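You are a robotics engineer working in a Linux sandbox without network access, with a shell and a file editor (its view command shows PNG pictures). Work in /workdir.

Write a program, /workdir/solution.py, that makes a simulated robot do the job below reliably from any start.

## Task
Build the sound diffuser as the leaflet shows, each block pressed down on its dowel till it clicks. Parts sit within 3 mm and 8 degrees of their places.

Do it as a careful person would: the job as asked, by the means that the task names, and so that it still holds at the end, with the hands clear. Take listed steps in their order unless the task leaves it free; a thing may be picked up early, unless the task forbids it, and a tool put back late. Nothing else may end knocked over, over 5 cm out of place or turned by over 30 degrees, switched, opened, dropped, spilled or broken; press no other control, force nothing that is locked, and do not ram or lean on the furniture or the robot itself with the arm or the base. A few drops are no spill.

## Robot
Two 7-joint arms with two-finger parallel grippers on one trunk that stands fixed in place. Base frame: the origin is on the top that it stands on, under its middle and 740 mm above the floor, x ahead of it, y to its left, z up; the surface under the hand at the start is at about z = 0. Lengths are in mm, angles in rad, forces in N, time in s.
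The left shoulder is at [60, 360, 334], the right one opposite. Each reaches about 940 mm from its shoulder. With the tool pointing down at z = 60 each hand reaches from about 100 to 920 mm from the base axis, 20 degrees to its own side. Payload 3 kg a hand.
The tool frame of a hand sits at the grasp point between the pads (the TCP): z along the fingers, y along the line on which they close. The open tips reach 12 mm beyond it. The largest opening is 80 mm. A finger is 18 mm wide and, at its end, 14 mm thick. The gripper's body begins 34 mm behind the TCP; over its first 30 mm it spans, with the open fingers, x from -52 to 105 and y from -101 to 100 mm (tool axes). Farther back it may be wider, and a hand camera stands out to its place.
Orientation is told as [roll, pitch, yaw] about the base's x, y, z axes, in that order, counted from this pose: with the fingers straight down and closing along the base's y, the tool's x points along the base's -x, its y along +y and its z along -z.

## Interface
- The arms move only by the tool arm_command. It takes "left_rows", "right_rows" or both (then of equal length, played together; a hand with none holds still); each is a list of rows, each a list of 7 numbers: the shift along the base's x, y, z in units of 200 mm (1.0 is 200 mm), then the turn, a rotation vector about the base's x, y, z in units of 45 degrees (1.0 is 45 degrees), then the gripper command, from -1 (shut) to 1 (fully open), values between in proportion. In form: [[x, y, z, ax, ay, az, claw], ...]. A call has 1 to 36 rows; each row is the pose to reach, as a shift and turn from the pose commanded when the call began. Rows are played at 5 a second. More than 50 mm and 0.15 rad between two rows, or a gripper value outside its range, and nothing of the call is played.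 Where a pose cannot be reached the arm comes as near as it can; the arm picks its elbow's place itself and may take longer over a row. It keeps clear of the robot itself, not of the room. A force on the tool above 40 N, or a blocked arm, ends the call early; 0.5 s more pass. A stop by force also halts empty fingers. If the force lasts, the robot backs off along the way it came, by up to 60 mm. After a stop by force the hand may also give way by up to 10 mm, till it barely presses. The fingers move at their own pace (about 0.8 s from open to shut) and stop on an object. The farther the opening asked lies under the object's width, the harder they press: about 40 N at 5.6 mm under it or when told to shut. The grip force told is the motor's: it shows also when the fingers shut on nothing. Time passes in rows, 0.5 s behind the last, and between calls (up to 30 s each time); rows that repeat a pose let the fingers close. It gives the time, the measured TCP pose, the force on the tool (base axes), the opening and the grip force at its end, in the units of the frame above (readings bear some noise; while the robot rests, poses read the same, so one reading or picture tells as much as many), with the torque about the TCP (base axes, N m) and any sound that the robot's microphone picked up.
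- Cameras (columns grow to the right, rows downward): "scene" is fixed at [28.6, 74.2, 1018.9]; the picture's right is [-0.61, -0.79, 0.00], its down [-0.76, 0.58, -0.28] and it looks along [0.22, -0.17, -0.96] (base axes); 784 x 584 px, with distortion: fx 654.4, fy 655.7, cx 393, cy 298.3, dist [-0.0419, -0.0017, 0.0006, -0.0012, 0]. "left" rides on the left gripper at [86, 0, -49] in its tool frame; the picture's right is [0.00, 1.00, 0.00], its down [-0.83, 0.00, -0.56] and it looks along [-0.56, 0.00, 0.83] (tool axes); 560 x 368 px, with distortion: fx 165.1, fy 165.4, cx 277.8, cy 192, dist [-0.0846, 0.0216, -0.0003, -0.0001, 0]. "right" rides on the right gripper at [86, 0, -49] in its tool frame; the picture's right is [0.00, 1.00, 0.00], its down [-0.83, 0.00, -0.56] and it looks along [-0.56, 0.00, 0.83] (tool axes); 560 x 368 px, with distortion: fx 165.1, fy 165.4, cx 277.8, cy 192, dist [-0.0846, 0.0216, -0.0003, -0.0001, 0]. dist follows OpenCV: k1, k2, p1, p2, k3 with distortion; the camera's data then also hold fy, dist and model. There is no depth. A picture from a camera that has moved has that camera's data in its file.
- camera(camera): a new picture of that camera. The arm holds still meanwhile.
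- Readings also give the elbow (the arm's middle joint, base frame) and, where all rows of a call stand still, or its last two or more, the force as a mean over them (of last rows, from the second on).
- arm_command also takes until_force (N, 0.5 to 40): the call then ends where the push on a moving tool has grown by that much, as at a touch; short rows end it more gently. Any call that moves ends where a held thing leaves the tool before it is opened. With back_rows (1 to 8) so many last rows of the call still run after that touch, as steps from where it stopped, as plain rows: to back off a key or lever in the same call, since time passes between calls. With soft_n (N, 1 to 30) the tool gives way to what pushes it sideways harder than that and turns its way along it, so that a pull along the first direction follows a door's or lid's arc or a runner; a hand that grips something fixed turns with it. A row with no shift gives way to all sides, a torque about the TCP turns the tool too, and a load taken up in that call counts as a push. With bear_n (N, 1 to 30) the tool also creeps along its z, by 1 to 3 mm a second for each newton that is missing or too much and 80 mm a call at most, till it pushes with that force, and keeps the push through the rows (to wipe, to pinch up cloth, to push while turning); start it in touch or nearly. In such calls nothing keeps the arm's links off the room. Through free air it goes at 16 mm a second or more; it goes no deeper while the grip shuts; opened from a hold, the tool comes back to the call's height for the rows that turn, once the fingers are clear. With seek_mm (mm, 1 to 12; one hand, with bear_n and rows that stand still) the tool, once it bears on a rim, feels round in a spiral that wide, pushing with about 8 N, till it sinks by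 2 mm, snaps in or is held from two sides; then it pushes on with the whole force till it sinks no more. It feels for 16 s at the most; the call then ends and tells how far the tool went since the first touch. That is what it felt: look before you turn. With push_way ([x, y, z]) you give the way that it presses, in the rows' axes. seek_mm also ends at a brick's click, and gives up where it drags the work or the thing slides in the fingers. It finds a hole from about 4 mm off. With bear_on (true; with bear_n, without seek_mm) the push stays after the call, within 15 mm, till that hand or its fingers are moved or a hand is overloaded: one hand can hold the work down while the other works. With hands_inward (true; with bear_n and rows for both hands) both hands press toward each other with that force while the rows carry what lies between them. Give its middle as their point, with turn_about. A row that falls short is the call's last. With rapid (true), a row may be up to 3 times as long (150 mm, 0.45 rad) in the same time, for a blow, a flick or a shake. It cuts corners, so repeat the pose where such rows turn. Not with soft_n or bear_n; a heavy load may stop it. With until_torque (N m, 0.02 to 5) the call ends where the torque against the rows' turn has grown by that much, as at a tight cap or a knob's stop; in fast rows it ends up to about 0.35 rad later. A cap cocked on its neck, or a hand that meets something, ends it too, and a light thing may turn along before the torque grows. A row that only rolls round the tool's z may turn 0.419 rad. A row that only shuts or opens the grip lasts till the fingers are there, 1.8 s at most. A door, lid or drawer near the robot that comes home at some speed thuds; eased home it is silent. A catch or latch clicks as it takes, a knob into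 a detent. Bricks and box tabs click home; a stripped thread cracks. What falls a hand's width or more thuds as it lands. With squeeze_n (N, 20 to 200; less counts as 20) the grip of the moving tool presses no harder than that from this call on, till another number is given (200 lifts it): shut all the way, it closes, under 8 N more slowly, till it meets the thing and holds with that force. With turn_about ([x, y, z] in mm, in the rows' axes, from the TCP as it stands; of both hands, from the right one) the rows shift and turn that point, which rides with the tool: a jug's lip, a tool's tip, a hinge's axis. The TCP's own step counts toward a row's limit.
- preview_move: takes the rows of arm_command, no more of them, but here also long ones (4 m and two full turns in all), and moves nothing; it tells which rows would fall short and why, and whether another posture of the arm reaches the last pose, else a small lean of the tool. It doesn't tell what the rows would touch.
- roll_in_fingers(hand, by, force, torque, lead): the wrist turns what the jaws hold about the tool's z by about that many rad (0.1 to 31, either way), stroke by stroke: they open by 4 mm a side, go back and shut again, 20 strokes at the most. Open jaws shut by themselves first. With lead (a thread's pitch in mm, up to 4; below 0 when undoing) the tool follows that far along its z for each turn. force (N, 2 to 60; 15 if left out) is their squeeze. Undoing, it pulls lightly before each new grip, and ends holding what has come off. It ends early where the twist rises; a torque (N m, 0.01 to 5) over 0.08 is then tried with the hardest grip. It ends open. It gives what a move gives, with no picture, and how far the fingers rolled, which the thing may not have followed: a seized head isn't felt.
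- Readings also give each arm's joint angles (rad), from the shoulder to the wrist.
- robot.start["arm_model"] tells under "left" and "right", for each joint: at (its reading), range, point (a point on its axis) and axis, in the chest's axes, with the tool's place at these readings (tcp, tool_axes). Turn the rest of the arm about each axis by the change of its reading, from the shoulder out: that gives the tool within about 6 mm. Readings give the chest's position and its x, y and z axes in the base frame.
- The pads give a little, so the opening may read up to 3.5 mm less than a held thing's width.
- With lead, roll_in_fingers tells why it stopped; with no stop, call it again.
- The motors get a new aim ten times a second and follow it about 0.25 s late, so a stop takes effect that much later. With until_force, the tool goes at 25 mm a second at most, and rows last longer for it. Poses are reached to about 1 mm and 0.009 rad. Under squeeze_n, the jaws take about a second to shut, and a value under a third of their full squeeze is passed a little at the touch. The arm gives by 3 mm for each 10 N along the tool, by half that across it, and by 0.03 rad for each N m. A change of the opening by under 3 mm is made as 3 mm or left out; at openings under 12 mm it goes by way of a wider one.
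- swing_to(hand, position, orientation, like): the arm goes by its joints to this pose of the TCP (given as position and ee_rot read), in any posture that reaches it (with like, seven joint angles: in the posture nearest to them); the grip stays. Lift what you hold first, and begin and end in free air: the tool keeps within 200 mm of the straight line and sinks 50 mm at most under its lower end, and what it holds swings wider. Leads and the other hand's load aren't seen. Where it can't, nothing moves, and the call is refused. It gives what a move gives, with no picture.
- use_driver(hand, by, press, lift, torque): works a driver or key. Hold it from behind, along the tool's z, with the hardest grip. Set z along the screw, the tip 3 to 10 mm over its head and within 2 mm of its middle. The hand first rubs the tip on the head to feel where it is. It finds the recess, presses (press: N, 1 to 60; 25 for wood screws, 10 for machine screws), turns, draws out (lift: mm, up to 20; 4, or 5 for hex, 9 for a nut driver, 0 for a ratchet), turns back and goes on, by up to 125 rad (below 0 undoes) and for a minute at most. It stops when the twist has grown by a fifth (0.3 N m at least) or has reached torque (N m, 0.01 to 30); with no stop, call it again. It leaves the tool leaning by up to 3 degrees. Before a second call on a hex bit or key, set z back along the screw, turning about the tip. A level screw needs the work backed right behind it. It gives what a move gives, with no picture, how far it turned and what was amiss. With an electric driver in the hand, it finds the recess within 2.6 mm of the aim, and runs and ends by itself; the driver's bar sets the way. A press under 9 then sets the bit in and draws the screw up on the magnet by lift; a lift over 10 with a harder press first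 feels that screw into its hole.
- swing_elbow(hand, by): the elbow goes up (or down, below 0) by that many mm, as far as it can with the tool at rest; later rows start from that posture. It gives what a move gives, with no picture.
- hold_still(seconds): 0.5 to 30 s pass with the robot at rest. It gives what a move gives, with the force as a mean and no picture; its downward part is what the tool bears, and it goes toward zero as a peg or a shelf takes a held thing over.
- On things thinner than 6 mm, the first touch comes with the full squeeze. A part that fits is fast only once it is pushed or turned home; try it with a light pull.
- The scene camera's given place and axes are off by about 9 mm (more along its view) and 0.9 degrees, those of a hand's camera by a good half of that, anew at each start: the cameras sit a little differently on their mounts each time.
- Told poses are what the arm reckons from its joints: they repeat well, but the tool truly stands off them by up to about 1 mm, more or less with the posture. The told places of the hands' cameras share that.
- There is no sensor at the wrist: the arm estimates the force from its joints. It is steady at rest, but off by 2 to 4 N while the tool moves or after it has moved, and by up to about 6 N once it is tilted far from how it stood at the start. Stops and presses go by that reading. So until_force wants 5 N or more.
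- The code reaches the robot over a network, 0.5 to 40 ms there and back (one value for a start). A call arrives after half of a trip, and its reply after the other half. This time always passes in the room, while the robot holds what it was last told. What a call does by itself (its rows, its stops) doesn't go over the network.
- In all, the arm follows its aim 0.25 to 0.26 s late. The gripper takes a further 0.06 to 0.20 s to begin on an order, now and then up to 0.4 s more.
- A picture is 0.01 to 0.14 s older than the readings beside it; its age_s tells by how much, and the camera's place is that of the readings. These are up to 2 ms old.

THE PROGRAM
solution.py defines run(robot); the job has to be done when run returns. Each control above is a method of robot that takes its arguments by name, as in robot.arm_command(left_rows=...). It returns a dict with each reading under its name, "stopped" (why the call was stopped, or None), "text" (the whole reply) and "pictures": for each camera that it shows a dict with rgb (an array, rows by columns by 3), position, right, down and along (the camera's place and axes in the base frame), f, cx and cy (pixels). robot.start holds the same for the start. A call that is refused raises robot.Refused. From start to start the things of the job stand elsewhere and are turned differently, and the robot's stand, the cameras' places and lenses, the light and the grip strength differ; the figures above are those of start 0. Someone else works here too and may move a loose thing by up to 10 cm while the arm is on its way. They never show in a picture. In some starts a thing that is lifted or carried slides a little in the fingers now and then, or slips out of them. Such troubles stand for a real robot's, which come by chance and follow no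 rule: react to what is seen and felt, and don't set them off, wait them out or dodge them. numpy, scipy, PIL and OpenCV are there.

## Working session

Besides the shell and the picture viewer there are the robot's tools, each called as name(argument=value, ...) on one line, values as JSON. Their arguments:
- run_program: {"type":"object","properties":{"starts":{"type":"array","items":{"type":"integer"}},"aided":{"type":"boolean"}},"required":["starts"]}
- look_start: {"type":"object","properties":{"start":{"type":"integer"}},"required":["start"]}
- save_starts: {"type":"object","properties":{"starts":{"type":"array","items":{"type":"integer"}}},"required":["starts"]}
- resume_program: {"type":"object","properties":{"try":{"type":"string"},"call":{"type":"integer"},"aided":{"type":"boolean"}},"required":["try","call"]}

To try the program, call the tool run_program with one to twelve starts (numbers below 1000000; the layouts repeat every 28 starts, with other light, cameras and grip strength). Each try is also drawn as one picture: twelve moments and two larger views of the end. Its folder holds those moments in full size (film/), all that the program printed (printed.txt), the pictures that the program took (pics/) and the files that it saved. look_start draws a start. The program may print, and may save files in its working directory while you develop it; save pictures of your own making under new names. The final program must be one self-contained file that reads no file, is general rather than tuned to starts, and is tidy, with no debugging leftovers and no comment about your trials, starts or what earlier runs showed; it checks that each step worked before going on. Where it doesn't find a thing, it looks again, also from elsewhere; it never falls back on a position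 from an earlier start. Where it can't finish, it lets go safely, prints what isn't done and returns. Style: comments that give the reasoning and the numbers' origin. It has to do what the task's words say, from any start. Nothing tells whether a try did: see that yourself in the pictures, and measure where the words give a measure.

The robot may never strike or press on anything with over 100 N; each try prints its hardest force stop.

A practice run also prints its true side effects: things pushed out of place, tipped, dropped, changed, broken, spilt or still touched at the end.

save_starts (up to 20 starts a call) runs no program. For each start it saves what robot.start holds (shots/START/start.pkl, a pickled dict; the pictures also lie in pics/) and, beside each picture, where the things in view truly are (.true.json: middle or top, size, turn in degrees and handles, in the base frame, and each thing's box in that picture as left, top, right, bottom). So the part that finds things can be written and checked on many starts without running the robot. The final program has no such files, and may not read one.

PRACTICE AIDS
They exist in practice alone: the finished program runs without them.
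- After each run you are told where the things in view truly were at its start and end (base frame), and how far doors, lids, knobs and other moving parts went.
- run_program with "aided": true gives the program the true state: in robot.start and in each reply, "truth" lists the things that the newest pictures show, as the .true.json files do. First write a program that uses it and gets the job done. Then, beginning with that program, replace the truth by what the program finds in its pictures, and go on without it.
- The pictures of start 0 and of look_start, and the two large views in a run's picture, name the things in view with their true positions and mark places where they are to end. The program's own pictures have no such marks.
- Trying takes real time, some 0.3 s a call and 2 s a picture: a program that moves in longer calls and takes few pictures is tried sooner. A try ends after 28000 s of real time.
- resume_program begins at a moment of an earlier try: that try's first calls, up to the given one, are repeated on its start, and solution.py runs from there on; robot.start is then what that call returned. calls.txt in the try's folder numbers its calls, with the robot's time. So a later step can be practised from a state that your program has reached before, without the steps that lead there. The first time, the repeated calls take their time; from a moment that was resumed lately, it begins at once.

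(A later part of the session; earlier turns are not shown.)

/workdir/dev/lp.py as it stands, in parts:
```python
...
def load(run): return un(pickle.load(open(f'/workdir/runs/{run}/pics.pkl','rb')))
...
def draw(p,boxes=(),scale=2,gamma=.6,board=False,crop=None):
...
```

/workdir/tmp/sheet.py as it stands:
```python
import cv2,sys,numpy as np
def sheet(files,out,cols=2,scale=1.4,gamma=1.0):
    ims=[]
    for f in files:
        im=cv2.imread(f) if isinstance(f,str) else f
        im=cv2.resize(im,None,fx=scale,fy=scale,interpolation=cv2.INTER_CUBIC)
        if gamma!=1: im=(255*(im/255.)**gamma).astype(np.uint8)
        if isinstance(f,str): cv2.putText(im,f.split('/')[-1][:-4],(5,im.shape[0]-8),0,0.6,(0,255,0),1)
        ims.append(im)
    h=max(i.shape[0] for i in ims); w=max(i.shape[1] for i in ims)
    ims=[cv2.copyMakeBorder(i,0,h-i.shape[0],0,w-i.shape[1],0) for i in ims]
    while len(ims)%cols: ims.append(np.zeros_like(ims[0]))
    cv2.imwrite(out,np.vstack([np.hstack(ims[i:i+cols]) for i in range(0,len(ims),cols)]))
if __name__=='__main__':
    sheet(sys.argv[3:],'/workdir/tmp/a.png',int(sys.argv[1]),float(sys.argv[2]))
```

```bash
cd /workdir/runs; grep -n "MOVE\|TROUBLE\|STOCK" 019_start6/trace.txt | cut -c1-260 | sed -n '9,75p'
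```

```text
282:MOVE right honey [209.82 120.44  29.05] [209.82 120.43  47.95   3.08  -0.    -0.  ] 54.0 -> 16 [220.8  -39.16  63.9    3.16   0.    -0.  ] cost 2.2 cpu 199
318:MOVE right honey [511.74 255.77  24.88] [511.74 255.77  43.78   1.57   0.    -0.  ] 54.0 -> 0 [337.51   1.18  63.9    1.59   0.     0.  ] cost 2.6 cpu 202
332:TROUBLE the right hand stopped on its way (stopped in row 7 (right hand): the held thing left the tool; the commanded pose is now the measured one)
343:STOCK True 4 7s d(360,120,53)0.96/4.5 d(360,-326,53)0.95/3.3 d(360,-401,53)0.89/2.9 d(360,195,53)0.84/2.9 d(360,270,54)0.81/3.1 r(360,-250,41)1.01/3.2 r(285,120,40)0.96/4.7 r(285,-401,41)0.94/2.4 r(464,173,36)0.92/2.7 h(285,270,29)0.95/2.8 h(285,-249,29)0.
347:MOVE left honey [542.1  296.47  26.21] [542.1  296.47  45.11  -1.26   0.     0.  ] 54.0 -> 0 [337.28   1.68  63.9   -1.55   0.     0.  ] cost 1.8 cpu 211
367:TROUBLE a honey block slipped out of the fingers
379:STOCK False 4 5s d(359,-327,51)0.89/2.9 d(359,194,54)0.89/3.3 d(359,120,53)0.84/3.7 d(359,269,55)0.77/3.3 d(360,-402,52)0.75/2.6 r(462,173,37)0.96/2.7 r(284,120,41)0.92/3.1 r(285,-401,41)0.89/2.2 r(359,-251,41)0.88/3.5 h(285,-250,27)0.93/3.5 h(209,-401,28)
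386:STOCK False 6 7s d(359,-328,50)0.89/2.9 d(359,120,54)0.82/4.7 d(359,270,53)0.82/4.6 d(359,195,55)0.82/3.3 d(360,-402,51)0.75/2.6 r(285,-401,40)0.90/2.2 r(284,119,41)0.89/4.1 r(360,-251,40)0.88/3.5 r(463,173,37)0.84/3.4 h(285,-251,27)0.93/3.5 h(284,270,29)0
404:STOCK False 12 11s d(360,-325,53)0.90/5.4 d(359,269,54)0.88/5.8 d(360,-400,53)0.83/4.9 d(359,195,55)0.80/5.5 d(360,120,55)0.79/4.3 r(285,-400,41)0.93/4.4 r(359,-250,41)0.92/6.0 r(285,120,42)0.88/7.3 r(463,173,37)0.87/4.7 h(209,-400,29)0.91/4.3 h(285,270,29
406:MOVE right honey [285.   270.15  29.83] [284.25 270.16  48.63  -0.01   0.    -0.26] 54.0 -> 7 [300.08 -77.34  63.8    3.17   0.    -0.26] cost 4.3 cpu 239
447:MOVE left honey [ 285.18 -250.28   28.75] [ 285.18 -250.28   47.65   -3.08    0.      0.  ] 54.0 -> 4 [ 341.34 -154.46   63.9    -3.12    0.     -0.  ] cost 2.7 cpu 266
455:TROUBLE a honey block is no longer where it was
467:STOCK False 4 8s d(359,194,55)0.90/3.3 d(359,-326,52)0.88/2.9 d(359,120,54)0.81/3.7 d(359,269,55)0.78/3.1 d(360,-401,53)0.76/2.6 r(462,173,37)0.97/2.8 r(284,120,42)0.90/3.1 r(285,-401,41)0.88/2.4 r(359,-250,42)0.88/3.5 h(210,-400,28)0.81/2.5 h(238,-334,27)
474:STOCK False 6 9s d(359,-326,52)0.88/2.9 d(359,270,53)0.83/4.5 d(359,194,55)0.82/3.3 d(359,119,54)0.79/3.7 d(361,-401,52)0.73/2.6 r(285,-400,42)0.88/2.4 r(359,-250,41)0.87/3.5 r(463,173,37)0.87/3.7 r(284,119,41)0.87/4.1 h(238,-334,27)0.91/2.1 h(210,-401,28)
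492:STOCK False 12 12s d(360,-327,51)0.91/5.4 d(359,270,54)0.86/5.6 d(360,-400,53)0.83/4.9 d(359,120,55)0.79/6.2 d(359,194,55)0.79/5.4 r(359,-250,41)0.93/6.0 r(285,-400,41)0.91/4.4 r(285,119,42)0.87/7.2 r(463,173,37)0.86/4.9 h(238,-333,28)0.92/4.8 h(209,-400,2
493:MOVE right honey [319.47 -14.    27.85] [320.99  -5.12  46.75   1.4    0.    -0.  ] 46.0 -> 0 [336.13  10.78  63.9    1.6    0.    -0.  ] cost 7.9 cpu 299
499:TROUBLE the hand met something on its way down to a honey block
511:STOCK True 4 7s d(360,-325,53)0.96/3.3 d(360,-400,53)0.91/3.2 d(360,120,53)0.90/4.5 d(360,271,53)0.84/3.1 d(360,195,53)0.78/3.1 r(285,-400,41)0.97/2.9 r(359,-249,41)0.96/3.2 r(285,120,41)0.91/4.7 r(463,174,36)0.86/3.0 h(239,-332,29)0.94/2.7 h(210,-400,28)0
512:MOVE right honey [320.25 -14.88  27.59] [322.24  -5.33  46.39   1.36   0.     0.26] 46.0 -> 0 [336.62  11.67  63.8    1.6    0.     0.26] cost 9.0 cpu 308
518:TROUBLE the hand met something on its way down to a honey block
530:STOCK True 4 8s d(360,120,53)0.94/4.5 d(361,-400,53)0.93/3.2 d(360,-325,53)0.91/3.3 d(360,195,52)0.84/2.8 d(360,270,52)0.83/3.0 r(359,-250,41)0.98/3.2 r(285,-401,41)0.96/3.0 r(463,173,36)0.93/3.0 r(285,120,40)0.92/4.7 h(239,-333,29)0.94/2.8 h(210,-401,28)0
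531:MOVE right honey [322.55 -17.48  27.  ] [322.55 -17.48  45.9    1.22   0.    -0.  ] 46.0 -> 0 [337.14   1.76  63.9    1.6    0.    -0.  ] cost 6.1 cpu 318
541:TROUBLE the hand met something on its way down to a honey block
553:STOCK True 4 7s d(360,-325,53)0.96/3.3 d(360,120,53)0.95/4.5 d(360,-400,53)0.92/3.2 d(360,271,52)0.85/3.1 d(360,195,53)0.85/3.6 r(359,-249,42)0.99/3.2 r(285,120,41)0.95/4.7 r(285,-400,41)0.93/3.0 r(463,173,36)0.92/2.9 h(239,-332,29)0.94/2.8 h(210,-400,28)0
554:MOVE right honey [321.18 -17.84  27.81] [321.18 -17.84  46.71   4.36  -0.     0.  ] 46.0 -> 0 [337.33   1.68  63.9    1.59   0.     0.  ] cost 7.9 cpu 327
558:TROUBLE a honey block is no longer where it was
569:STOCK False 4 7s d(360,120,53)0.95/4.5 d(360,-325,53)0.93/3.3 d(360,-400,53)0.92/3.2 d(360,271,52)0.85/3.1 d(360,195,53)0.83/3.8 r(360,-249,42)0.98/3.2 r(285,120,41)0.93/4.7 r(463,173,37)0.93/2.9 r(285,-401,41)0.91/2.6 h(239,-332,29)0.95/2.6 h(210,-400,28)
576:STOCK True 6 8s d(360,120,53)0.95/5.0 d(360,-400,53)0.90/4.3 d(360,-325,53)0.86/4.6 d(360,271,52)0.85/3.1 d(360,195,53)0.84/4.1 r(359,-250,40)0.97/4.5 r(285,120,41)0.96/5.1 r(463,173,37)0.94/3.2 r(285,-400,41)0.88/3.0 h(238,-333,28)0.94/3.7 h(209,-400,28)0
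580:MOVE left honey [361.78 599.65  26.73] [361.78 599.65  45.63  -0.02   0.    -0.  ] 54.0 -> 18 [ 223.05 -117.82   63.9    -1.55    0.     -0.  ] cost 1.3 cpu 344
584:TROUBLE a honey block is no longer where it was
595:STOCK True 4 7s d(359,194,55)0.91/3.3 d(359,-328,52)0.86/2.9 d(359,120,54)0.82/3.7 d(359,269,55)0.80/3.4 d(360,-402,53)0.68/2.6 r(463,172,36)0.98/2.8 r(285,119,41)0.90/3.1 r(359,-252,40)0.89/3.5 r(284,-402,41)0.86/2.4 h(238,-335,27)0.87/3.0 h(209,-402,27)0
596:MOVE left honey [366.27 603.16  27.39] [366.27 603.16  46.29  -1.66   0.     0.  ] 54.0 -> 18 [ 222.27 -118.65   63.9    -1.55    0.      0.  ] cost 2.1 cpu 353
600:TROUBLE a honey block is no longer where it was
611:STOCK False 4 8s d(359,195,55)0.91/3.3 d(359,-327,51)0.89/2.9 d(359,120,54)0.85/3.7 d(359,269,55)0.81/3.4 d(361,-402,52)0.71/2.6 r(463,173,37)0.96/2.8 r(284,120,41)0.95/3.1 r(360,-250,40)0.91/3.5 r(284,-400,41)0.86/2.5 h(238,-334,27)0.89/2.9 h(209,-402,26)
618:STOCK False 6 7s d(359,-327,50)0.90/2.9 d(359,120,54)0.82/3.7 d(359,270,54)0.78/4.7 d(359,195,55)0.77/3.3 d(361,-402,51)0.73/2.6 r(284,120,41)0.91/4.1 r(359,-250,41)0.88/3.5 r(284,-400,41)0.87/2.5 r(462,174,37)0.83/2.9 h(238,-334,27)0.89/2.9 h(209,-402,26)
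636:STOCK False 12 10s d(360,-325,52)0.92/5.4 d(359,269,55)0.86/5.7 d(360,-400,53)0.86/4.9 d(359,194,55)0.79/3.8 d(359,120,55)0.76/6.7 r(359,-249,42)0.94/6.0 r(285,-400,40)0.91/4.2 r(284,120,41)0.89/7.3 r(463,173,36)0.89/4.1 h(238,-333,28)0.94/4.6 h(209,-400,2
640:MOVE left honey [ 238.8  -333.51   28.31] [ 229.87 -334.62   53.22   -3.02    0.     -0.  ] 54.0 -> 18 [ 213.57 -118.44   69.9    -3.12    0.     -0.  ] cost 9.5 cpu 379
683:MOVE left red [ 285.15 -400.75   40.66] [ 285.15 -400.74   72.06   -3.14    0.     -0.  ] 54.0 -> None [464.   280.    68.9   -0.52   0.    -0.  ] cost 3.2 cpu 418
711:MOVE right honey [ 209.91 -400.69   28.56] [ 202.96 -400.77   52.61    0.01   -0.      0.79] 54.0 -> None [109.05 160.    49.05   0.     0.     0.79] cost 7.1 cpu 421
734:TROUBLE a honey block is no longer where it was
745:STOCK False 4 7s d(360,-325,53)0.95/3.3 d(360,-401,53)0.92/3.2 d(360,120,53)0.88/4.3 d(360,270,54)0.85/3.1 d(359,195,54)0.77/4.0 r(359,-249,42)0.97/3.2 r(285,120,40)0.93/4.5 r(464,281,36)0.90/2.9 r(463,174,36)0.90/3.0 h(104,160,24)0.77/1.8
752:STOCK False 6 7s d(360,-325,53)0.93/4.6 d(360,120,53)0.88/4.9 d(360,-400,53)0.87/4.3 d(360,271,53)0.85/3.1 d(360,195,53)0.79/4.3 r(359,-250,41)0.98/4.5 r(284,120,41)0.93/4.8 r(463,281,37)0.90/3.1 r(463,174,37)0.88/3.3 h(104,160,24)0.97/3.7
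770:STOCK False 12 9s d(360,-327,51)0.90/5.4 d(359,269,54)0.86/5.8 d(360,-400,54)0.82/4.9 d(359,195,54)0.81/5.6 d(360,120,54)0.79/6.2 r(463,281,36)0.95/4.8 r(359,-250,41)0.93/6.0 r(463,173,36)0.87/5.0 r(284,120,42)0.83/7.0 h(104,160,24)0.94/4.5
774:MOVE right honey [104.3  160.83  24.39] [104.3  160.83  43.29   1.56   0.    -0.  ] 54.0 -> 0 [336.63   1.84  63.9    1.59   0.     0.  ] cost 2.1 cpu 446
799:TROUBLE the right hand stopped on its way (stopped in row 1 (right hand): the force on the tool passed its limit at 42 N (the readings are from after the stop); the commanded pose is now the measured one)
807:TROUBLE a honey block found no flat place to stand
829:STOCK False 4 7s d(360,-325,53)0.94/3.3 d(360,-400,53)0.92/3.2 d(360,120,53)0.85/4.5 d(360,270,53)0.84/3.1 d(360,195,54)0.76/3.9 r(359,-250,41)0.96/3.2 r(285,120,41)0.91/4.7 r(464,281,37)0.90/2.9 r(463,173,37)0.89/2.8 h(210,195,27)0.91/6.5
836:STOCK False 6 10s d(360,-325,53)0.92/4.6 d(360,-400,53)0.89/4.3 d(360,120,53)0.86/4.9 d(361,271,53)0.84/3.1 d(360,195,53)0.80/3.9 r(359,-250,40)0.97/4.5 r(285,120,41)0.96/5.1 r(464,281,36)0.93/3.1 r(463,174,36)0.92/3.0 h(210,194,28)0.97/4.0
854:STOCK False 12 12s d(360,-325,53)0.90/5.4 d(359,269,54)0.86/5.8 d(360,-400,53)0.85/4.9 d(360,120,54)0.78/6.6 d(359,195,54)0.78/5.2 r(463,281,37)0.96/4.3 r(359,-250,41)0.94/6.0 r(463,173,36)0.87/4.8 r(284,119,42)0.86/7.2 h(211,194,30)0.92/5.9
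858:MOVE right honey [211.21 194.3   30.12] [211.22 194.3   49.02   1.56   0.    -0.  ] 54.0 -> 4 [ 340.3  -154.11   63.9     1.6     0.     -0.  ] cost 2.2 cpu 479
894:TROUBLE no honey block can be taken
905:STOCK False 4 8s d(360,-325,54)0.93/3.3 d(360,-400,54)0.91/3.2 d(360,120,53)0.90/4.5 d(361,271,53)0.87/3.1 d(361,196,52)0.74/3.9 r(359,-249,42)0.95/3.2 r(464,281,36)0.88/2.5 r(285,120,40)0.85/4.0 r(462,173,37)0.82/3.0
912:STOCK False 6 10s d(360,120,53)0.91/4.9 d(360,-325,54)0.89/4.6 d(361,271,52)0.87/3.1 d(360,-400,54)0.86/4.2 d(360,195,53)0.78/4.2 r(359,-250,41)0.96/4.5 r(464,281,36)0.92/2.6 r(284,120,41)0.90/4.4 r(463,173,37)0.84/3.3
930:STOCK False 12 13s d(360,-325,54)0.88/5.3 d(359,269,54)0.86/5.8 d(360,120,54)0.83/6.6 d(360,-400,54)0.82/4.7 d(360,195,55)0.76/5.4 r(463,281,37)0.97/3.7 r(359,-250,42)0.91/6.0 r(284,119,42)0.82/6.6 r(463,173,36)0.81/5.0
931:TROUBLE no honey block can be taken
942:STOCK False 4 8s d(359,195,55)0.88/3.3 d(359,-325,54)0.86/2.9 d(359,120,54)0.84/3.7 d(359,270,54)0.81/3.2 d(360,-400,53)0.73/2.6 r(463,281,37)0.96/2.4 r(285,120,40)0.94/3.1 r(463,174,37)0.94/2.8 r(359,-250,41)0.88/3.5
949:STOCK False 6 11s d(359,-326,53)0.87/2.9 d(359,270,53)0.84/4.1 d(359,120,54)0.82/3.7 d(359,195,54)0.80/3.3 d(360,-401,53)0.73/2.6 r(463,281,36)0.92/3.3 r(284,119,41)0.88/4.1 r(360,-250,40)0.87/3.7 r(463,174,37)0.84/3.7
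967:STOCK False 12 15s d(360,-325,53)0.93/5.4 d(359,270,54)0.86/5.3 d(360,-400,53)0.84/4.9 d(359,195,54)0.80/5.0 d(359,120,54)0.80/6.6 r(463,281,36)0.95/4.2 r(359,-250,42)0.93/6.2 r(284,120,42)0.87/7.2 r(463,174,36)0.85/4.9
968:TROUBLE no honey block can be taken
979:STOCK False 4 9s d(360,-325,54)0.96/3.3 d(360,-400,53)0.93/3.2 d(360,120,53)0.86/4.5 d(360,270,53)0.82/2.9 d(360,195,54)0.76/2.2 r(359,-249,42)0.96/3.2 r(464,281,36)0.95/2.8 r(285,120,41)0.90/4.7 r(463,173,37)0.87/3.0
986:STOCK False 6 12s d(360,-325,53)0.91/4.6 d(360,120,54)0.86/5.0 d(360,-400,54)0.85/4.3 d(360,271,53)0.82/2.9 d(360,195,54)0.79/2.5 r(359,-250,40)0.94/4.5 r(285,120,41)0.94/5.1 r(464,280,37)0.92/2.9 r(463,173,37)0.88/3.3
1004:STOCK False 12 16s d(360,-325,53)0.88/5.4 d(360,269,54)0.85/5.6 d(360,-400,54)0.80/4.9 d(360,194,54)0.79/3.9 d(360,120,54)0.77/6.6 r(464,281,36)0.98/4.1 r(359,-250,42)0.92/6.0 r(463,173,36)0.84/3.8 r(284,119,42)0.82/7.2
1005:TROUBLE no honey block can be taken
1016:STOCK False 4 10s d(359,195,54)0.91/3.3 d(359,-326,53)0.87/2.9 d(359,120,54)0.85/3.7 d(359,270,55)0.80/3.4 d(360,-400,53)0.68/2.6 r(463,281,37)0.99/2.7 r(285,120,41)0.94/3.1 r(463,174,37)0.94/2.7 r(359,-250,41)0.91/3.5
1023:STOCK False 6 11s d(359,-326,52)0.88/2.9 d(359,270,53)0.83/4.7 d(359,120,54)0.82/4.7 d(359,195,54)0.80/3.3 d(360,-401,52)0.69/2.6 r(463,281,37)0.90/3.5 r(360,-251,40)0.90/3.7 r(284,119,41)0.89/4.1 r(463,174,37)0.83/3.6
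1041:STOCK False 12 15s d(360,-325,54)0.93/5.4 d(359,270,54)0.84/5.8 d(360,-400,54)0.82/4.9 d(360,120,54)0.78/7.7 d(359,195,54)0.77/5.6 r(463,281,37)0.97/4.4 r(359,-250,41)0.95/6.2 r(285,120,42)0.85/7.3 r(463,173,36)0.83/4.5
1042:TROUBLE no honey block can be taken
```

```bash
cd /workdir/dev; grep -n "pic \|TROUBLE" ../runs/019_start6/trace.txt | awk '/TROUBLE/{print last; print substr($0,1,70)} {last=$0}' | head -12; python - <<'E'
from lp import *
P=load('019_start6')
idx=[i for i,p in enumerate(P) if p['time']>612][:4]
print(idx); print([t for t in P[idx[1]]['truth'] if 'honey' in t['name']])
k=[i for i,p in enumerate(P) if p['by']=='pick' and np.linalg.norm(p['pose'][:2]-[321,-10])<15]
print(k)
sheet([draw(P[i],scale=2,crop=(140,0,420,230)) for i in idx[1:3]+k[:4]],'/workdir/tmp/a.png',2,1.1)
E
```

```text
328:   pic 66 pick
332:TROUBLE the right hand stopped on its way (stopped in row 7 (right
361:   pic 74 check_hold
367:TROUBLE a honey block slipped out of the fingers
453:   pic 95 pick
455:TROUBLE a honey block is no longer where it was
495:   pic 108 pick
499:TROUBLE the hand met something on its way down to a honey block
514:   pic 113 pick
518:TROUBLE the hand met something on its way down to a honey block
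537:   pic 119 pick
541:TROUBLE the hand met something on its way down to a honey block
[75, 76, 77, 78]
[{'name': 'honey wooden block', 'centre': [210.0, -400.0, 29.0], 'size': [38.0, 38.0, 50.0], 'yaw': -89.0, 'tilt': 0, 'foot_top_z': [4.0, 54.0]}, {'name': 'honey wooden block', 'centre': [221.0, -40.0, 45.0], 'size': [38.0, 38.0, 50.0], 'yaw': -89.0, 'tilt': 0, 'foot_top_z': [20.0, 70.0]}, {'name': 'honey wooden block', 'centre': [285.0, -250.0, 29.0], 'size': [38.0, 38.0, 50.0], 'yaw': -86.0, 'tilt': 0, 'foot_top_z': [4.0, 54.0]}, {'name': 'honey wooden block', 'centre': [285.0, 270.0, 29.0], 'size': [38.0, 38.0, 50.0], 'yaw': -92.0, 'tilt': 0, 'foot_top_z': [4.0, 54.0]}, {'name': 'honey wooden block', 'centre': [309.0, -13.0, 49.0], 'size': [38.0, 38.0, 50.0], 'yaw': -9.0, 'tilt': 55, 'foot_top_z': [20.0, 79.0]}]
[108, 113, 118, 119, 124]
```

View /workdir/tmp/a.png

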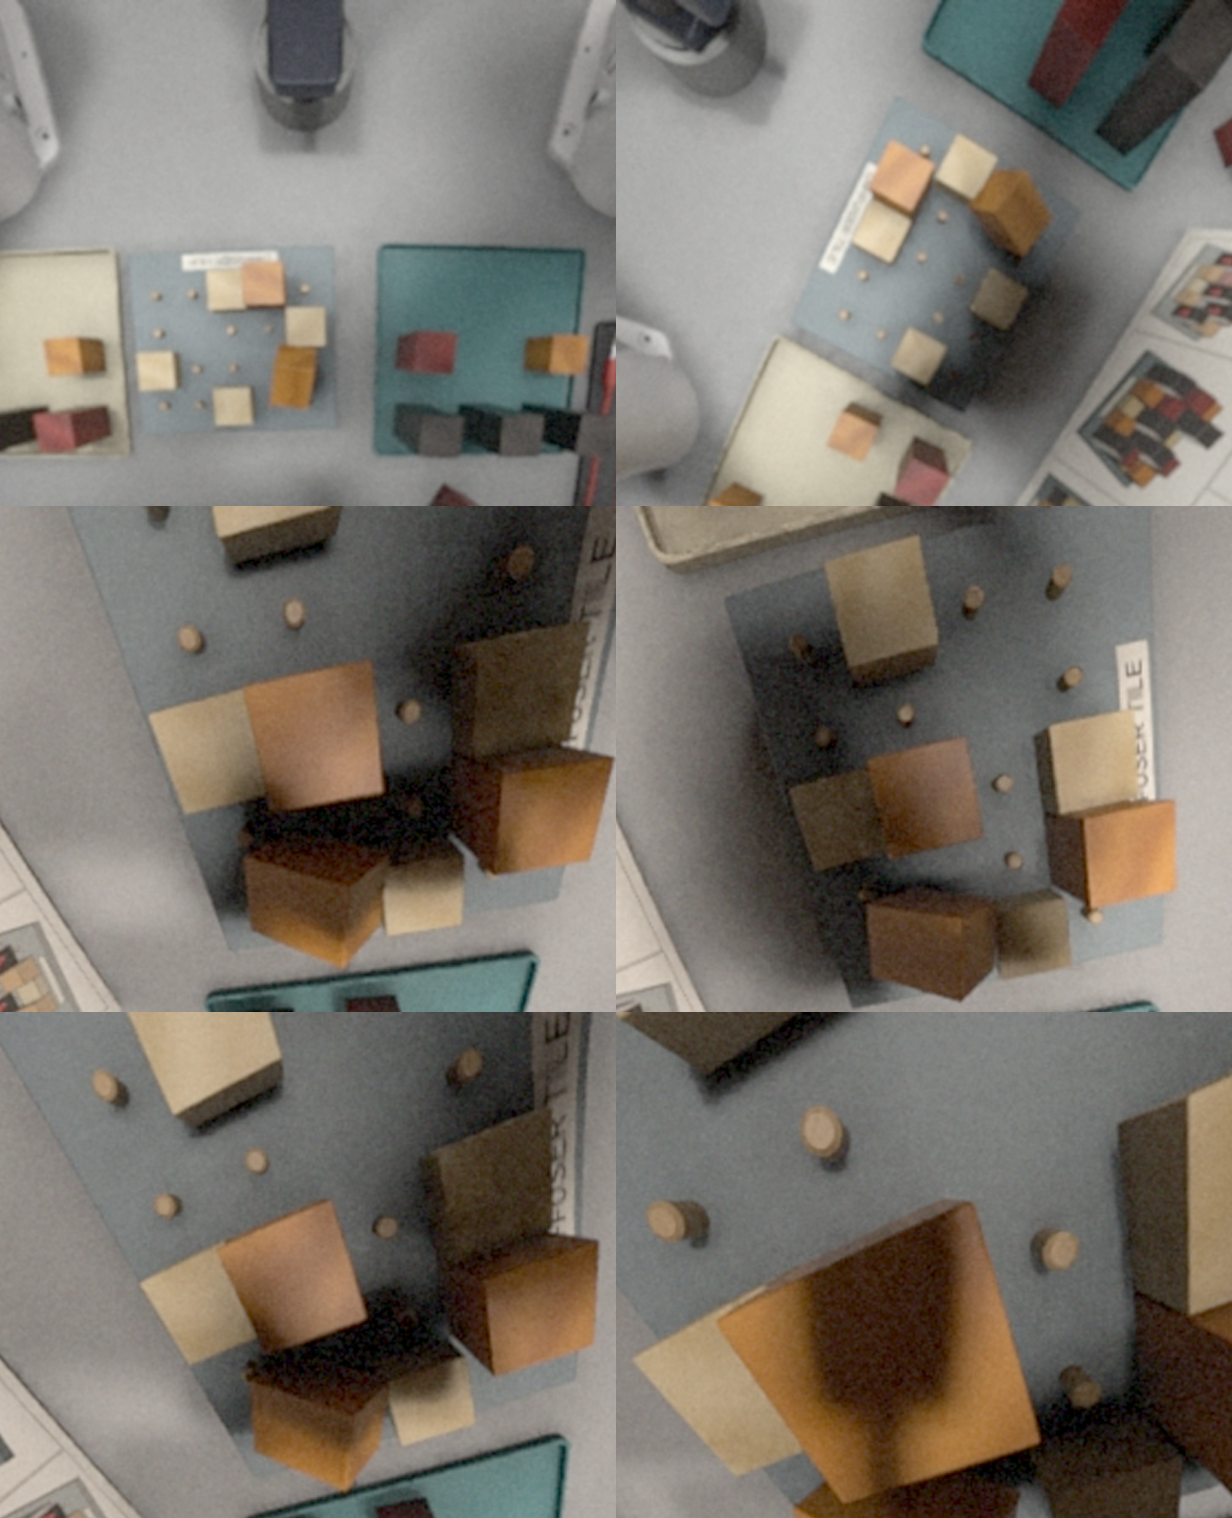

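```bash
cd /workdir/runs; for s in 0 21 3 4; do echo == $s; grep -n -B3 "TROUBLE.*out of reach" 019_start$s/trace.txt | cut -c1-330; done; echo; grep -n "passed its limit" 019_start*/trace.txt | grep -v TROUBLE | cut -c1-200
```

```text
== 0
596-   pic 122 put_down
597-  follow red [ 547.19 -366.41   19.36] d [-0.3   0.56 -0.9 ] score 0.81 sure 0.7 
598-    833.0 l 31 [420.  560.  400.    0.5   0.    0. ]  err [ 111.3  -900.   -107.6   -88.67] F [-0.6  1.1 -0.3] w 79.9  ['left hand out of reach, approached as far as the arm can: row 5 (row 5: the arm is stretched; short by 36.0 mm and 0.0 rad)']
599:TROUBLE the left hand stopped on its way (out of reach)
== 21
247-   pic 51 put_down
248-  follow honey [489.99 303.53  18.77] d [ 1.8  -1.05 -0.26] score 0.82 sure 2.2 
249-    419.3 r 36 [ 422.89 -530.18  400.     -0.37   -0.      0.  ]  err [  79.11  832.78 -145.2   201.44] F [-1.7 -0.7 -1.2] w 79.6  ['right hand out of reach, approached as far as the arm can: row 4 (row 4: the arm is stretched; short by 37.0 mm and 0.0 rad)']
250:TROUBLE the right hand stopped on its way (out of reach)
== 3
628-MOVE left red [  44.36 -128.96   37.46] [  44.37 -128.95   68.86   -4.72    0.      0.  ] 54.0 -> 14 [ 258.88 -154.19   88.9    -4.66    0.     -0.  ] cost 2.8 cpu 151
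629-    880.8 l 36 [295.64 -11.36 190.25  -3.83   0.    -0.  ]  err [ 0.06 -0.24 -0.35 -0.11] F [-0.3  1.3  0.8] w 53.6  
630-    885.6 l 14 [  44.37 -128.95  147.     -4.72    0.      0.  ]  err [ 7.13  0.85 -0.7   0.34] F [-0.8  0.4  0.3] w 53.6  ["left hand out of reach, approached as far as the arm can: row 14 (row 14: the arm would meet the robot's body; short by 8.0 mm and 0.0 rad)"]
631:TROUBLE the left hand stopped on its way (out of reach)
== 4
606-   PREVIEW left [[523.84, -284.55, 147.13, 1.05, -0.0, -0.01], [201.33, -400.69, 148.93, -3.12, 0.0, -0.26], [201.33, -400.69, 48.44, -3.12, 0.0, -0.26], [201.33, -400.69, 178.8, -3.12, 0.0, -0.26], [221.23, -123.27, 178.8, -1.55, 0.0, -0.26], [221.23, -123.27, 63.8, -1.55, 0.0, -0.26]] [ 0.95  1.09  0.    0.82 -0.01  1.24  
607-   PREVIEW left [[523.84, -284.55, 147.13, 1.05, -0.0, -0.01], [201.33, -400.69, 148.93, -3.12, 0.0, -0.26], [201.33, -400.69, 48.44, -3.12, 0.0, -0.26], [201.33, -400.69, 178.8, -3.12, 0.0, -0.26]] [ 0.95  1.09  0.    0.82 -0.01  1.24  2.  ] t: row 7, 8, 9 (row 7: the arm would meet the other arm; short by 22.0 mm and 0.262
608-    959.0 l 30 [420.  560.  400.    0.5   0.    0. ]  err [ 102.   -842.9  -133.     31.23] F [0.1 0.3 0.3] w 79.7  ['left hand out of reach, approached as far as the arm can: row 4 (row 4: the arm is stretched; short by 24.0 mm and 0.0 rad)']
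609:TROUBLE the left hand stopped on its way (out of reach)

019_start0/trace.txt:818:   1088.2 l 7 [205.07   5.85 100.43  -1.59  -0.     0.  ] {'until_force': 26} err [-0.57 -0.05 14.57  0.04] F [-5.5  5.1 -0.4] w 37.4 row 4 (left): the force on the tool passe
019_start0/trace.txt:892:   1151.9 l 7 [ 279.92 -111.67  100.06   -1.59   -0.      0.  ] {'until_force': 26} err [ 0.28 -0.73 14.54 -0.13] F [-1.5 -0.5 -0.6] w 37.4 row 5 (left): the force on the tool
019_start1/trace.txt:417:    692.3 r 7 [294.16 -70.32  50.44   0.07   0.    -0.01] {'until_force': 26} err [-0.16 -0.48 14.36 -0.34] F [-0.7 -0.1 -0.6] w 37.3 row 4 (right): the force on the tool pass
019_start11/trace.txt:783:   1187.9 l 6 [272.8  102.51  76.22  -1.66   0.    -0.  ] {'until_force': 34} err [-0.9   0.39 13.48  0.08] F [-1.4 -3.2 -6.6] w 37.6 row 4 (left): the force on the tool pass
019_start11/trace.txt:787:   1190.1 l 1 [271.9  102.9   89.7   -1.66   0.01   0.  ]  err [-0.9  1.6 -0.4  0.4] F [0.5 1.5 0.3] w 47.5 row 1 (left): the force on the tool passed its limit at 40 N (the 
019_start19/trace.txt:439:    671.3 l 7 [ 308.88 -101.1    50.3    -3.22    0.     -0.01] {'until_force': 26} err [-0.28  0.1  14.4   0.26] F [-2.4  1.6 -1.2] w 37.4 row 5 (left): the force on the too
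019_start19/trace.txt:634:    921.5 l 1 [282.18  56.25  88.23  -1.64  -0.    -0.01]  err [-0.28  0.55 -0.33 -0.26] F [ 1.2 -0.4 -0.7] w 38.1 row 1 (left): the force on the tool passed its limit at 40 
019_start21/trace.txt:107:    212.4 r 6 [261.87 114.72  30.77   1.57  -0.    -0.01] {'until_force': 26} err [-0.77  0.88 10.53 -0.14] F [-0.9 -1.7  0.5] w 37.6 row 6 (right): the force on the tool pas
019_start21/trace.txt:215:    363.3 r 7 [329.63  36.28  30.16   3.14   0.    -0.27] {'until_force': 26} err [ 0.27  0.12 13.64  0.17] F [-1.   0.1 -0.7] w 37.6 row 6 (right): the force on the tool pas
019_start21/trace.txt:667:    931.3 l 7 [258.29  79.    75.66  -3.17  -0.    -0.  ] {'until_force': 26} err [-0.69  0.2  14.24  0.48] F [-1.8 -0.3  0.7] w 37.6 row 4 (left): the force on the tool pass
019_start3/trace.txt:105:    203.9 r 7 [252.64   4.93  31.05   1.62  -0.    -0.01] {'until_force': 26} err [-0.34  1.27 10.25  0.11] F [0.1 1.4 1.7] w 37.4 row 7 (right): the force on the tool passed 
019_start6/trace.txt:798:   1366.9 r 1 [337.12   2.28  82.24   1.59  -0.     0.  ]  err [ 5.28  5.52 17.06  0.2 ] F [-2.2 -1.5 -1.5] w 37.7 row 1 (right): the force on the tool passed its limit at 42 
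```

```bash
cd /workdir/dev; python st.py 019_start11 019_start4 019_start13 | cut -c1-170
```

```text
== 019_start11
l pale  ( 209,-150) t  0    9 1,11/-0:0.89 1,11/0:0.92 | 12 26* | board [-0.6  2.3  0.3] -0.6 0.52 -0.17 
r pale  (  35, 202) t-15   10  |  | board [0. 0. 0.]  ['a pale block is no longer where it was']
r pale  (  38, 150) t  0   17  |  | board [0. 0. 0.]  ['the hand met something on its way down t']
l pale  ( 209,-224) t  0    2 -9,12/0:0.95 -8,12/0:0.92 | 12 16 S* | board [-0.3  0.   0. ] -0.66 0.05 0.08 
r red   ( 285, 221) t  0 None -0,31/0:0.64 |  | board   
r pale  ( 206, 300) t-15   10 12,16/11:0.68 12,15/11:0.79 |  | board [0. 0. 0.]  ['a pale block has slid too far in the fin']
r pale  ( 525,-296) t  0   17 0,12/0:0.79 0,12/0:0.69 | 12 26* | board [-0.3 -0.2 -0.1] -1.23 -0.28 -0.27 ['no pale block can be taken', 'no pale block can be taken']
r pale  (  38, 150) t  0   10  |  | board [0. 0. 0.]  ['the right hand stopped on its way (stopp']
r pale  (  36, 112) t-30 None 4,11/30:0.52 |  | board   
r pale  (  69, 136) t-15   10 3,11/15:0.84 3,11/15:0.80 | 12 26* | board [-0.9  0.5  0.4] -0.7 0.05 -0.55 
r honey ( 223, 207) t  0 None -0,12/0:0.69 |  | board   
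r honey ( 548,-272) t-30 None -9,17/30:0.76 |  | board   
l honey ( 103,-163) t  0   18 -1,19/0:0.94 -1,19/0:0.88 | 12 26* | board [-0.2  0.2 -0. ] -0.48 0.29 -0.62 
l honey ( 210,-299) t  0    4 -9,18/-0:0.92 -9,18/0:0.92 | 12 26* | board [0.3 0.1 0.1] -0.13 0.68 -0.15 
r honey ( 284, 296) t  0    0 -10,24/0:0.67 -10,25/0:0.70 | 12 26* | board [-0.4 -0.1 -0. ] -0.83 -0.41 -0.17 
r honey ( 285, 372) t  0    7 -11,20/0:0.92 -10,19/0:0.82 | 12 26* | board [-0.4 -0.4 -0.1] -1.35 -0.15 -0.5 
r honey ( 285,-149) t 15   16 -6,24/-15:0.84 -5,23/-14:0.82 | 12 26* | board [-0.5  0.   0.2] -0.94 -0.19 0.88 
r red   ( 359,-149) t  0    3 -0,30/0:0.76 0,30/0:0.74 | 12 26* | board [-0.7 -0.3 -0.2] -1.23 -0.05 -0.1 
r red   ( 463,-213) t  0   14 0,31/0:0.69 0,30/0:0.72 | 12* | board [-0.3 -1.2 -0.1] -1.85 -0.18 -0.44 
l red   ( 285,-224) t  0   11 0,37/-0:0.83 0,37/0:0.82 | 12 26* | board [ 0.  -0.2  0. ] -0.36 -0.38 0.12 
l red   ( 285,-300) t  0    5 0,32/0:0.77 0,33/0:0.76 | 12 12 16 26 34* | board [-1.   1.6  0.8] -0.76 0.82 0.34 
l dark  ( 360, 221) t  0    1 0,44/0:0.77 0,43/0:0.83 | 12 12 26* | board [ 0.1 -0.5  0.1] -1.01 -0.01 -0.41 
l dark  ( 360, 297) t 15   15 -10,42/-15:0.86 -10,42/-15:0.84 | 12 12 26* | board [-0.3  0.4 -0.2] -0.86 0.01 0.4 
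l dark  ( 361, 372) t 15   12 -10,42/-15:0.85 -11,43/-15:0.84 | 12 12 16 26 34* | board [-0.9  0.1 -0.3] -0.78 -0.18 0.52 
l dark  ( 360,-224) t  0    8 -0,43/0:0.75 -1,44/0:0.72 | 12 12 26* | board [-0.1 -0.4 -0.1] -1.23 0.2 -0.06 
l dark  ( 360,-300) t  0   19 -0,43/0:0.90 -0,43/1:0.90 | 12 12 26 34* | board [-0.3  0.3 -0.2] -1.38 -0.01 0.4 
== 019_start4
l pale  ( 210,-250) t  0    9 1,12/1:0.83 2,12/1:0.89 | 12 26* | board [-1.   0.  -0.5] -0.21 -0.22 -0.46 
r pale  ( 213, 204) t  0   10 0,12/0:0.83 0,12/0:0.79 | 12 26* | board [-0.5 -0.1  0. ] -0.79 -0.17 -0.95 
r pale  ( 116, 196) t  0   17 -1,13/0:0.91 -0,13/0:0.77 | 12 26* | board [-0.2 -0.2  0. ] -1.05 -0.11 -0.86 
l red   ( 285,-325) t  0 None  |  | board   ['the left hand stopped on its way (stoppe']
l red   ( 280,-321) t  0 None  |  | board   ['the left hand stopped on its way (stoppe']
l red   ( 259,-306) t  0 None 9,31/1:0.75 |  | board   
l pale  ( 211,-326) t-15    2 4,18/16:0.74 5,24/13:0.73 |  | board [0. 0. 0.]  ['a pale block has slid too far in the fin']
l pale  ( 465,-295) t  0    2 -2,11/0:0.80 -2,11/1:0.76 | 12 16 S 26* | board [-4.   1.5  0.3] -0.63 0.13 -0.23 
r honey (  61,  89) t-30 None  |  | board   ['a honey block slipped out of the fingers']
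r honey ( 489,-361) t-30 None -8,22/41:0.77 |  | board   ['a honey block is no longer where it was']
r honey (  73, 146) t  0   16 -0,19/-0:0.85 0,19/0:0.91 | 12 26* | board [-0.2 -0.5  0. ] -0.73 -0.12 -0.32 
l honey ( 285,-250) t  0    4 -0,18/0:0.83 0,18/1:0.86 | 12 26* | board [0.3 0.3 0.1] -1.02 0.71 -1.08 
r honey ( 289, 271) t 15    0 -6,24/-15:0.89 -6,24/-15:0.82 | 12 26* | board [0.3 0.5 0.1] -0.94 0.16 -0.23 
r honey ( 292, 196) t 15    7 -7,28/-16:0.87 -7,28/-16:0.73 |  | board [0. 0. 0.]  ['a honey block has slid too far in the fi']
r honey ( 237, 207) t  0    7 -1,18/-0:0.86 -1,19/-0:0.74 | 12 26* | board [-0.4 -0.7 -0.1] -0.46 -0.06 -0.08 
l red   ( 284,-400) t  0 None -0,31/1:0.74 |  | board   ['the left hand stopped on its way (out of']
r honey ( 210,-402) t 45 None -22,11/-45:0.87 |  | board   
r honey ( 127, 123) t 15   18 -4,18/-15:0.91 -4,18/-15:0.83 | 12* | board [-0.5 -1.3  0. ] -0.83 0.22 -0.4 
r red   ( 360,-251) t  0    3 1,32/-0:0.82 1,32/-0:0.80 | 12 26* | board [-0.2  0.5  0.1] -0.8 0.11 -0.72 
r red   ( 525,-287) t  0   11 0,30/0:0.84 1,30/0:0.79 | 12 26* | board [-0.2  0.2  0.2] -0.34 -0.37 -0.57 
r red   ( 294, 120) t  0    5 1,31/0:0.85 1,31/0:0.87 | 12 12 26* | board [-0.6  0.  -0.2] -0.14 0.29 -0.12 
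l red   (  56,-139) t  0   14 -0,30/0:0.78 0,31/1:0.83 | 12 26* | board [-0.5  0.1 -0.1] -1.85 -0.04 -0.21 
l dark  ( 366, 198) t  0    1 1,48/0:0.75 1,48/0:0.77 | 12 12 26* | board [-0.3 -0.3  0.2] -1.52 0.14 -0.29 
l dark  ( 364, 273) t  0   15 -0,48/0:0.73 0,48/0:0.75 | 12 12 26* | board [-0.4  0.3 -0.1] -1.93 0.22 0.19 
l dark  ( 369, 123) t  0   12 0,48/0:0.78 1,47/0:0.81 | 12 12 26* | board [ 0.1  0.5 -0.1] -2.03 -0.4 -0.53 
l dark  ( 360,-325) t  0    8 -0,44/0:0.79 -1,43/0:0.76 | 12 12 26* | board [-0.  -0.6  0. ] -2.17 0.38 -0.36 
r dark  ( 361,-400) t 15   19 -1,44/-15:0.80 -1,45/-15:0.85 | 12 12 26* | board [-0.8 -1.  -0.1] -0.78 0.13 0.41 
== 019_start13
l pale  ( 210,-150) t  0    9 -0,10/0:0.78 0,10/1:0.73 | 12 16 S* | board [0.5 1.5 0.8] -0.53 0.32 -0.06 
l pale  ( 210,-225) t  0    2  |  | board [0. 0. 0.]  ['a pale block is no longer where it was']
l pale  ( 203,-143) t  0   17  |  | board [ 0.9 -0.5 -0.1]  ['a pale block is no longer where it was']
l pale  ( 204,-143) t  0   17 0,12/0:0.73 1,12/1:0.78 | 12* | board [ 1.   0.7 -0.1] -1. 0.15 0.35 
r red   ( 285, 219) t  0 None -0,31/0:0.77 |  | board   
r pale  ( 213, 270) t  0   10 -0,12/0:0.87 -0,12/0:0.89 | 12 26* | board [ 0.2 -0.2  0.1] -1.17 0.01 -0.67 
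r dark  ( 358, 372) t  0 None -1,44/1:0.79 |  | board   
r pale  ( 226, 359) t  0    2 -9,12/0:0.71 -8,12/0:0.82 | 12 26* | board [ 0.6 -0.8  0. ] -0.45 0.38 -0.11 
r honey (  47, 183) t-15 None 2,12/15:0.83 |  | board   
l honey ( 453, 374) t-30 None -8,19/30:0.53 |  | board   
l honey (  43,-128) t  0   18 -1,18/0:0.71 -0,18/0:0.73 | 12 16 26* | board [ 0.  -0.1  0.2] 0.11 -0.3 -0.42 
l honey ( 211,-302) t  0    4 -9,18/0:0.77 -9,17/1:0.82 | 12 16 S* | board [-0.6 -0.1 -0.3] 1.14 0.56 -0.24 
r honey ( 283, 372) t  0    0 1,19/0:0.80 0,19/0:0.79 | 12 26* | board [ 0.3 -0.2  0. ] -1.16 -0.58 -0.73 
r honey ( 284, 296) t-15   16 4,18/15:0.88 4,18/15:0.87 | 12 26* | board [-1.3  1.  -0.3] -0.69 0.66 -1.05 
r honey ( 286,-150) t  0    7 9,19/-0:0.89 9,19/-0:0.90 | 12 26* | board [-0.  -1.3 -0.2] -0.94 -0.23 -0.48 
r red   ( 361,-149) t  0    3 0,31/0:0.74 -0,31/0:0.79 | 12 26* | board [-0.3  0.1 -0.1] -0.8 -0.26 -0.25 
r red   ( 500,-225) t  0   14 -1,31/0:0.70 -0,31/-0:0.72 | 12 26* | board [-0.2 -0.7 -0.2] -0.95 0.26 -0.58 
l red   ( 287,-301) t  0   11 -1,36/-0:0.72 -0,36/0:0.64 | 12 26* | board [ 0.7 -0.2 -0.2] -1.37 -0.49 0.92 
l red   ( 286,-226) t  0    5 0,31/-0:0.78 0,32/-0:0.68 | 12 12* | board [-0.1 -0.3  0. ] -0.37 -0.05 0.54 
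l dark  ( 359, 221) t  0    1 0,44/0:0.66 0,44/0:0.70 | 12 12 16 26* | board [-0.3  0.9  0.3] -1.88 0.32 1.85 
l dark  ( 359, 296) t 15   15 -11,43/-15:0.79 -11,43/-15:0.78 | 12 12 16 26* | board [ 0.5  0.2 -0.5] -0.99 -1.06 1.53 
l dark  ( 362,-225) t  0    8 -1,43/0:0.65 -0,43/0:0.65 | 12 12 26* | board [0.  0.9 0.2] -1.65 0.03 1.46 
l dark  ( 363,-301) t  0   19 1,41/0:0.80 1,41/0:0.77 | 12 12 26* | board [-0.2 -0.6  0.1] -2.99 0.32 0.88 
r dark  ( 548,-321) t  0   12 0,44/0:0.64 0,43/0:0.72 | 12 12 26* | board [-0.6  0.1  0.1] -0.55 0.63 -0.27 
```

```bash
cd /workdir/runs; sed -n 776,792p 019_start11/trace.txt | cut -c1-260; echo; sed -n 626,638p 019_start19/trace.txt | cut -c1-260; echo; grep -n -B7 "TROUBLE" 019_start13/trace.txt | cut -c1-200
```

```text
  search 15 [239.22  28.16  -5.18] 0.75 0.1s
  board [239.22  28.16  -5.18] True 0.1s
   1174.2 l 1 [272.8  102.51 170.04  -1.66   0.    -0.  ]  err [-0.2   0.09  0.76 -0.21] F [-0.3  0.5  3.7] w 37.4  
   1181.9 l 36 [272.8  102.51 104.44  -1.66   0.    -0.  ] {'until_force': 12} err [-0.2  -0.01  0.76 -0.09] F [ 0.4 -1.   3.9] w 37.4  
   1183.4 l 8 [272.8  102.51  86.04  -1.66   0.    -0.  ] {'until_force': 12} err [ 0.3  -0.61 14.76 -0.21] F [-1.4  0.   1.6] w 37.4 row 5 (left): F 
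   1185.2 l 10 [272.8  102.51  76.21  -1.66   0.    -0.  ] {'until_force': 16} err [ 0.4  -0.61 14.89 -0.21] F [0.6 0.1 5.9] w 37.4 row 6 (left): F 
   1186.5 l 6 [272.8  102.51  76.14  -1.66   0.    -0.  ] {'until_force': 26} err [-0.3  -0.21 14.76 -0.15] F [-3.3  3.  11.3] w 37.4 row 4 (left): F 
   1187.9 l 6 [272.8  102.51  76.22  -1.66   0.    -0.  ] {'until_force': 34} err [-0.9   0.39 13.48  0.08] F [-1.4 -3.2 -6.6] w 37.6 row 4 (left): the force on the tool passed its limit at 40 N (the readings ['heard: snap']
   pic 165 _let
  search 15 [238.68  28.45  -4.57] 0.59 0.1s
  BIAS left red tilt 0.00 kin [-0.76  0.82  0.34] pic [-0.59  0.42 -0.57] 0.61
   1190.1 l 1 [271.9  102.9   89.7   -1.66   0.01   0.  ]  err [-0.9  1.6 -0.4  0.4] F [0.5 1.5 0.3] w 47.5 row 1 (left): the force on the tool passed its limit at 40 N (the readings 
   1191.1 l 2 [271.   104.5  148.02  -1.65   0.02   0.  ]  err [-0.5  -0.2   0.58 -0.11] F [ 1.6 -1.3  2.4] w 41.6  
   pic 166 insert
  search 15 [238.11  30.22  -4.35] 0.75 0.2s
  board [238.11  30.22  -4.35] True 0.2s
  seated 5 True 0.66

  search 15 [249.68 -18.81  -4.22] 0.77 0.1s
  board [249.68 -18.81  -4.22] True 0.1s
    912.1 l 1 [281.49  56.3  143.04  -1.64  -0.    -0.01]  err [ 0.11 -0.    0.66 -0.26] F [ 0.2  0.4 -0.4] w 37.8  
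    918.9 l 31 [282.18  56.25  84.04  -1.64  -0.    -0.01] {'until_force': 12} err [ 0.02 -0.35  5.76 -0.26] F [-0.8  0.9  4. ] w 37.8 row 31 (left): the force on the tool changed by as much as was asked; the  
    920.1 l 7 [282.18  56.25  74.1   -1.64  -0.    -0.01] {'until_force': 26} err [ 0.02 -0.15 14.1  -0.21] F [ 0.2  1.  -5.5] w 37.8 row 4 (left): F ['heard: snap']
   pic 129 _let
  search 15 [249.69 -19.06  -4.32] 0.61 0.1s
  BIAS left red tilt -0.01 kin [-0.41 -0.25 -0.16] pic [-0.28 -0.48 -0.64] 0.70
    921.5 l 1 [282.18  56.25  88.23  -1.64  -0.    -0.01]  err [-0.28  0.55 -0.33 -0.26] F [ 1.2 -0.4 -0.7] w 38.1 row 1 (left): the force on the tool passed its limit at 40 N (the readings 
    922.6 l 2 [281.9   56.8  147.15  -1.65  -0.    -0.01]  err [ 0.5   0.4   0.05 -0.12] F [ 0.4 -0.3 -0.9] w 41.9  
   pic 130 insert
  search 15 [249.39 -17.48  -4.07] 0.72 0.2s
  board [249.39 -17.48  -4.07] True 0.2s

85-    202.9 l 20 [ 202.13 -225.44   51.1     0.04    0.     -0.  ] {'until_force': 10} err [-0.33 -0.16 -0.2  -0.05] F [-0.3 -0.6 -0.7] w 46.5  
86-   pic 22 pick
87-  follow pale [ 212.29 -223.94   16.86] d [1.17 1.16 0.26] score 0.27 sure 4.7 
88-    203.7 l 1 [ 203.31 -224.46   51.1     0.06    0.     -0.  ]  err [-0.41 -0.24 -0.1  -0.21] F [-0.7 -0.2 -0.1] w 46.5  
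89-    205.2 l 5 [ 203.31 -224.46   29.26    0.06    0.     -0.  ] {'until_force': 10} err [ 0.19 -0.04  0.14 -0.21] F [-0.1  0.6 -1.8] w 46.5  
90-   pic 23 pick
91-  follow GONE pale [ 212.29 -223.94   16.86]
92:TROUBLE a pale block is no longer where it was
--
107-    247.8 l 14 [ 203.63 -143.06  147.     -3.09    0.      0.  ]  err [-0.23  0.36 -0.   -0.2 ] F [ 1.  -0.1 -0.8] w 54.1  
108-   pic 28 pick
109-  follow pale [ 200.36 -142.93   11.92] d [-3.27  0.13  0.03] score 0.59 sure 1.9 
110-    248.7 l 1 [ 200.36 -142.93  147.     -3.07   -0.      0.  ]  err [ 0.24  0.13  0.2  -0.17] F [ 0.2 -0.2 -1.5] w 54.1  
111-    253.4 l 21 [ 200.36 -142.93   46.42   -3.07   -0.      0.  ] {'until_force': 10} err [-0.46 -0.17 -0.12 -0.17] F [-0.4 -1.2 -1. ] w 54.1  
112-   pic 29 pick
113-  follow GONE pale [ 200.36 -142.93   11.92]
114:TROUBLE a pale block is no longer where it was
```

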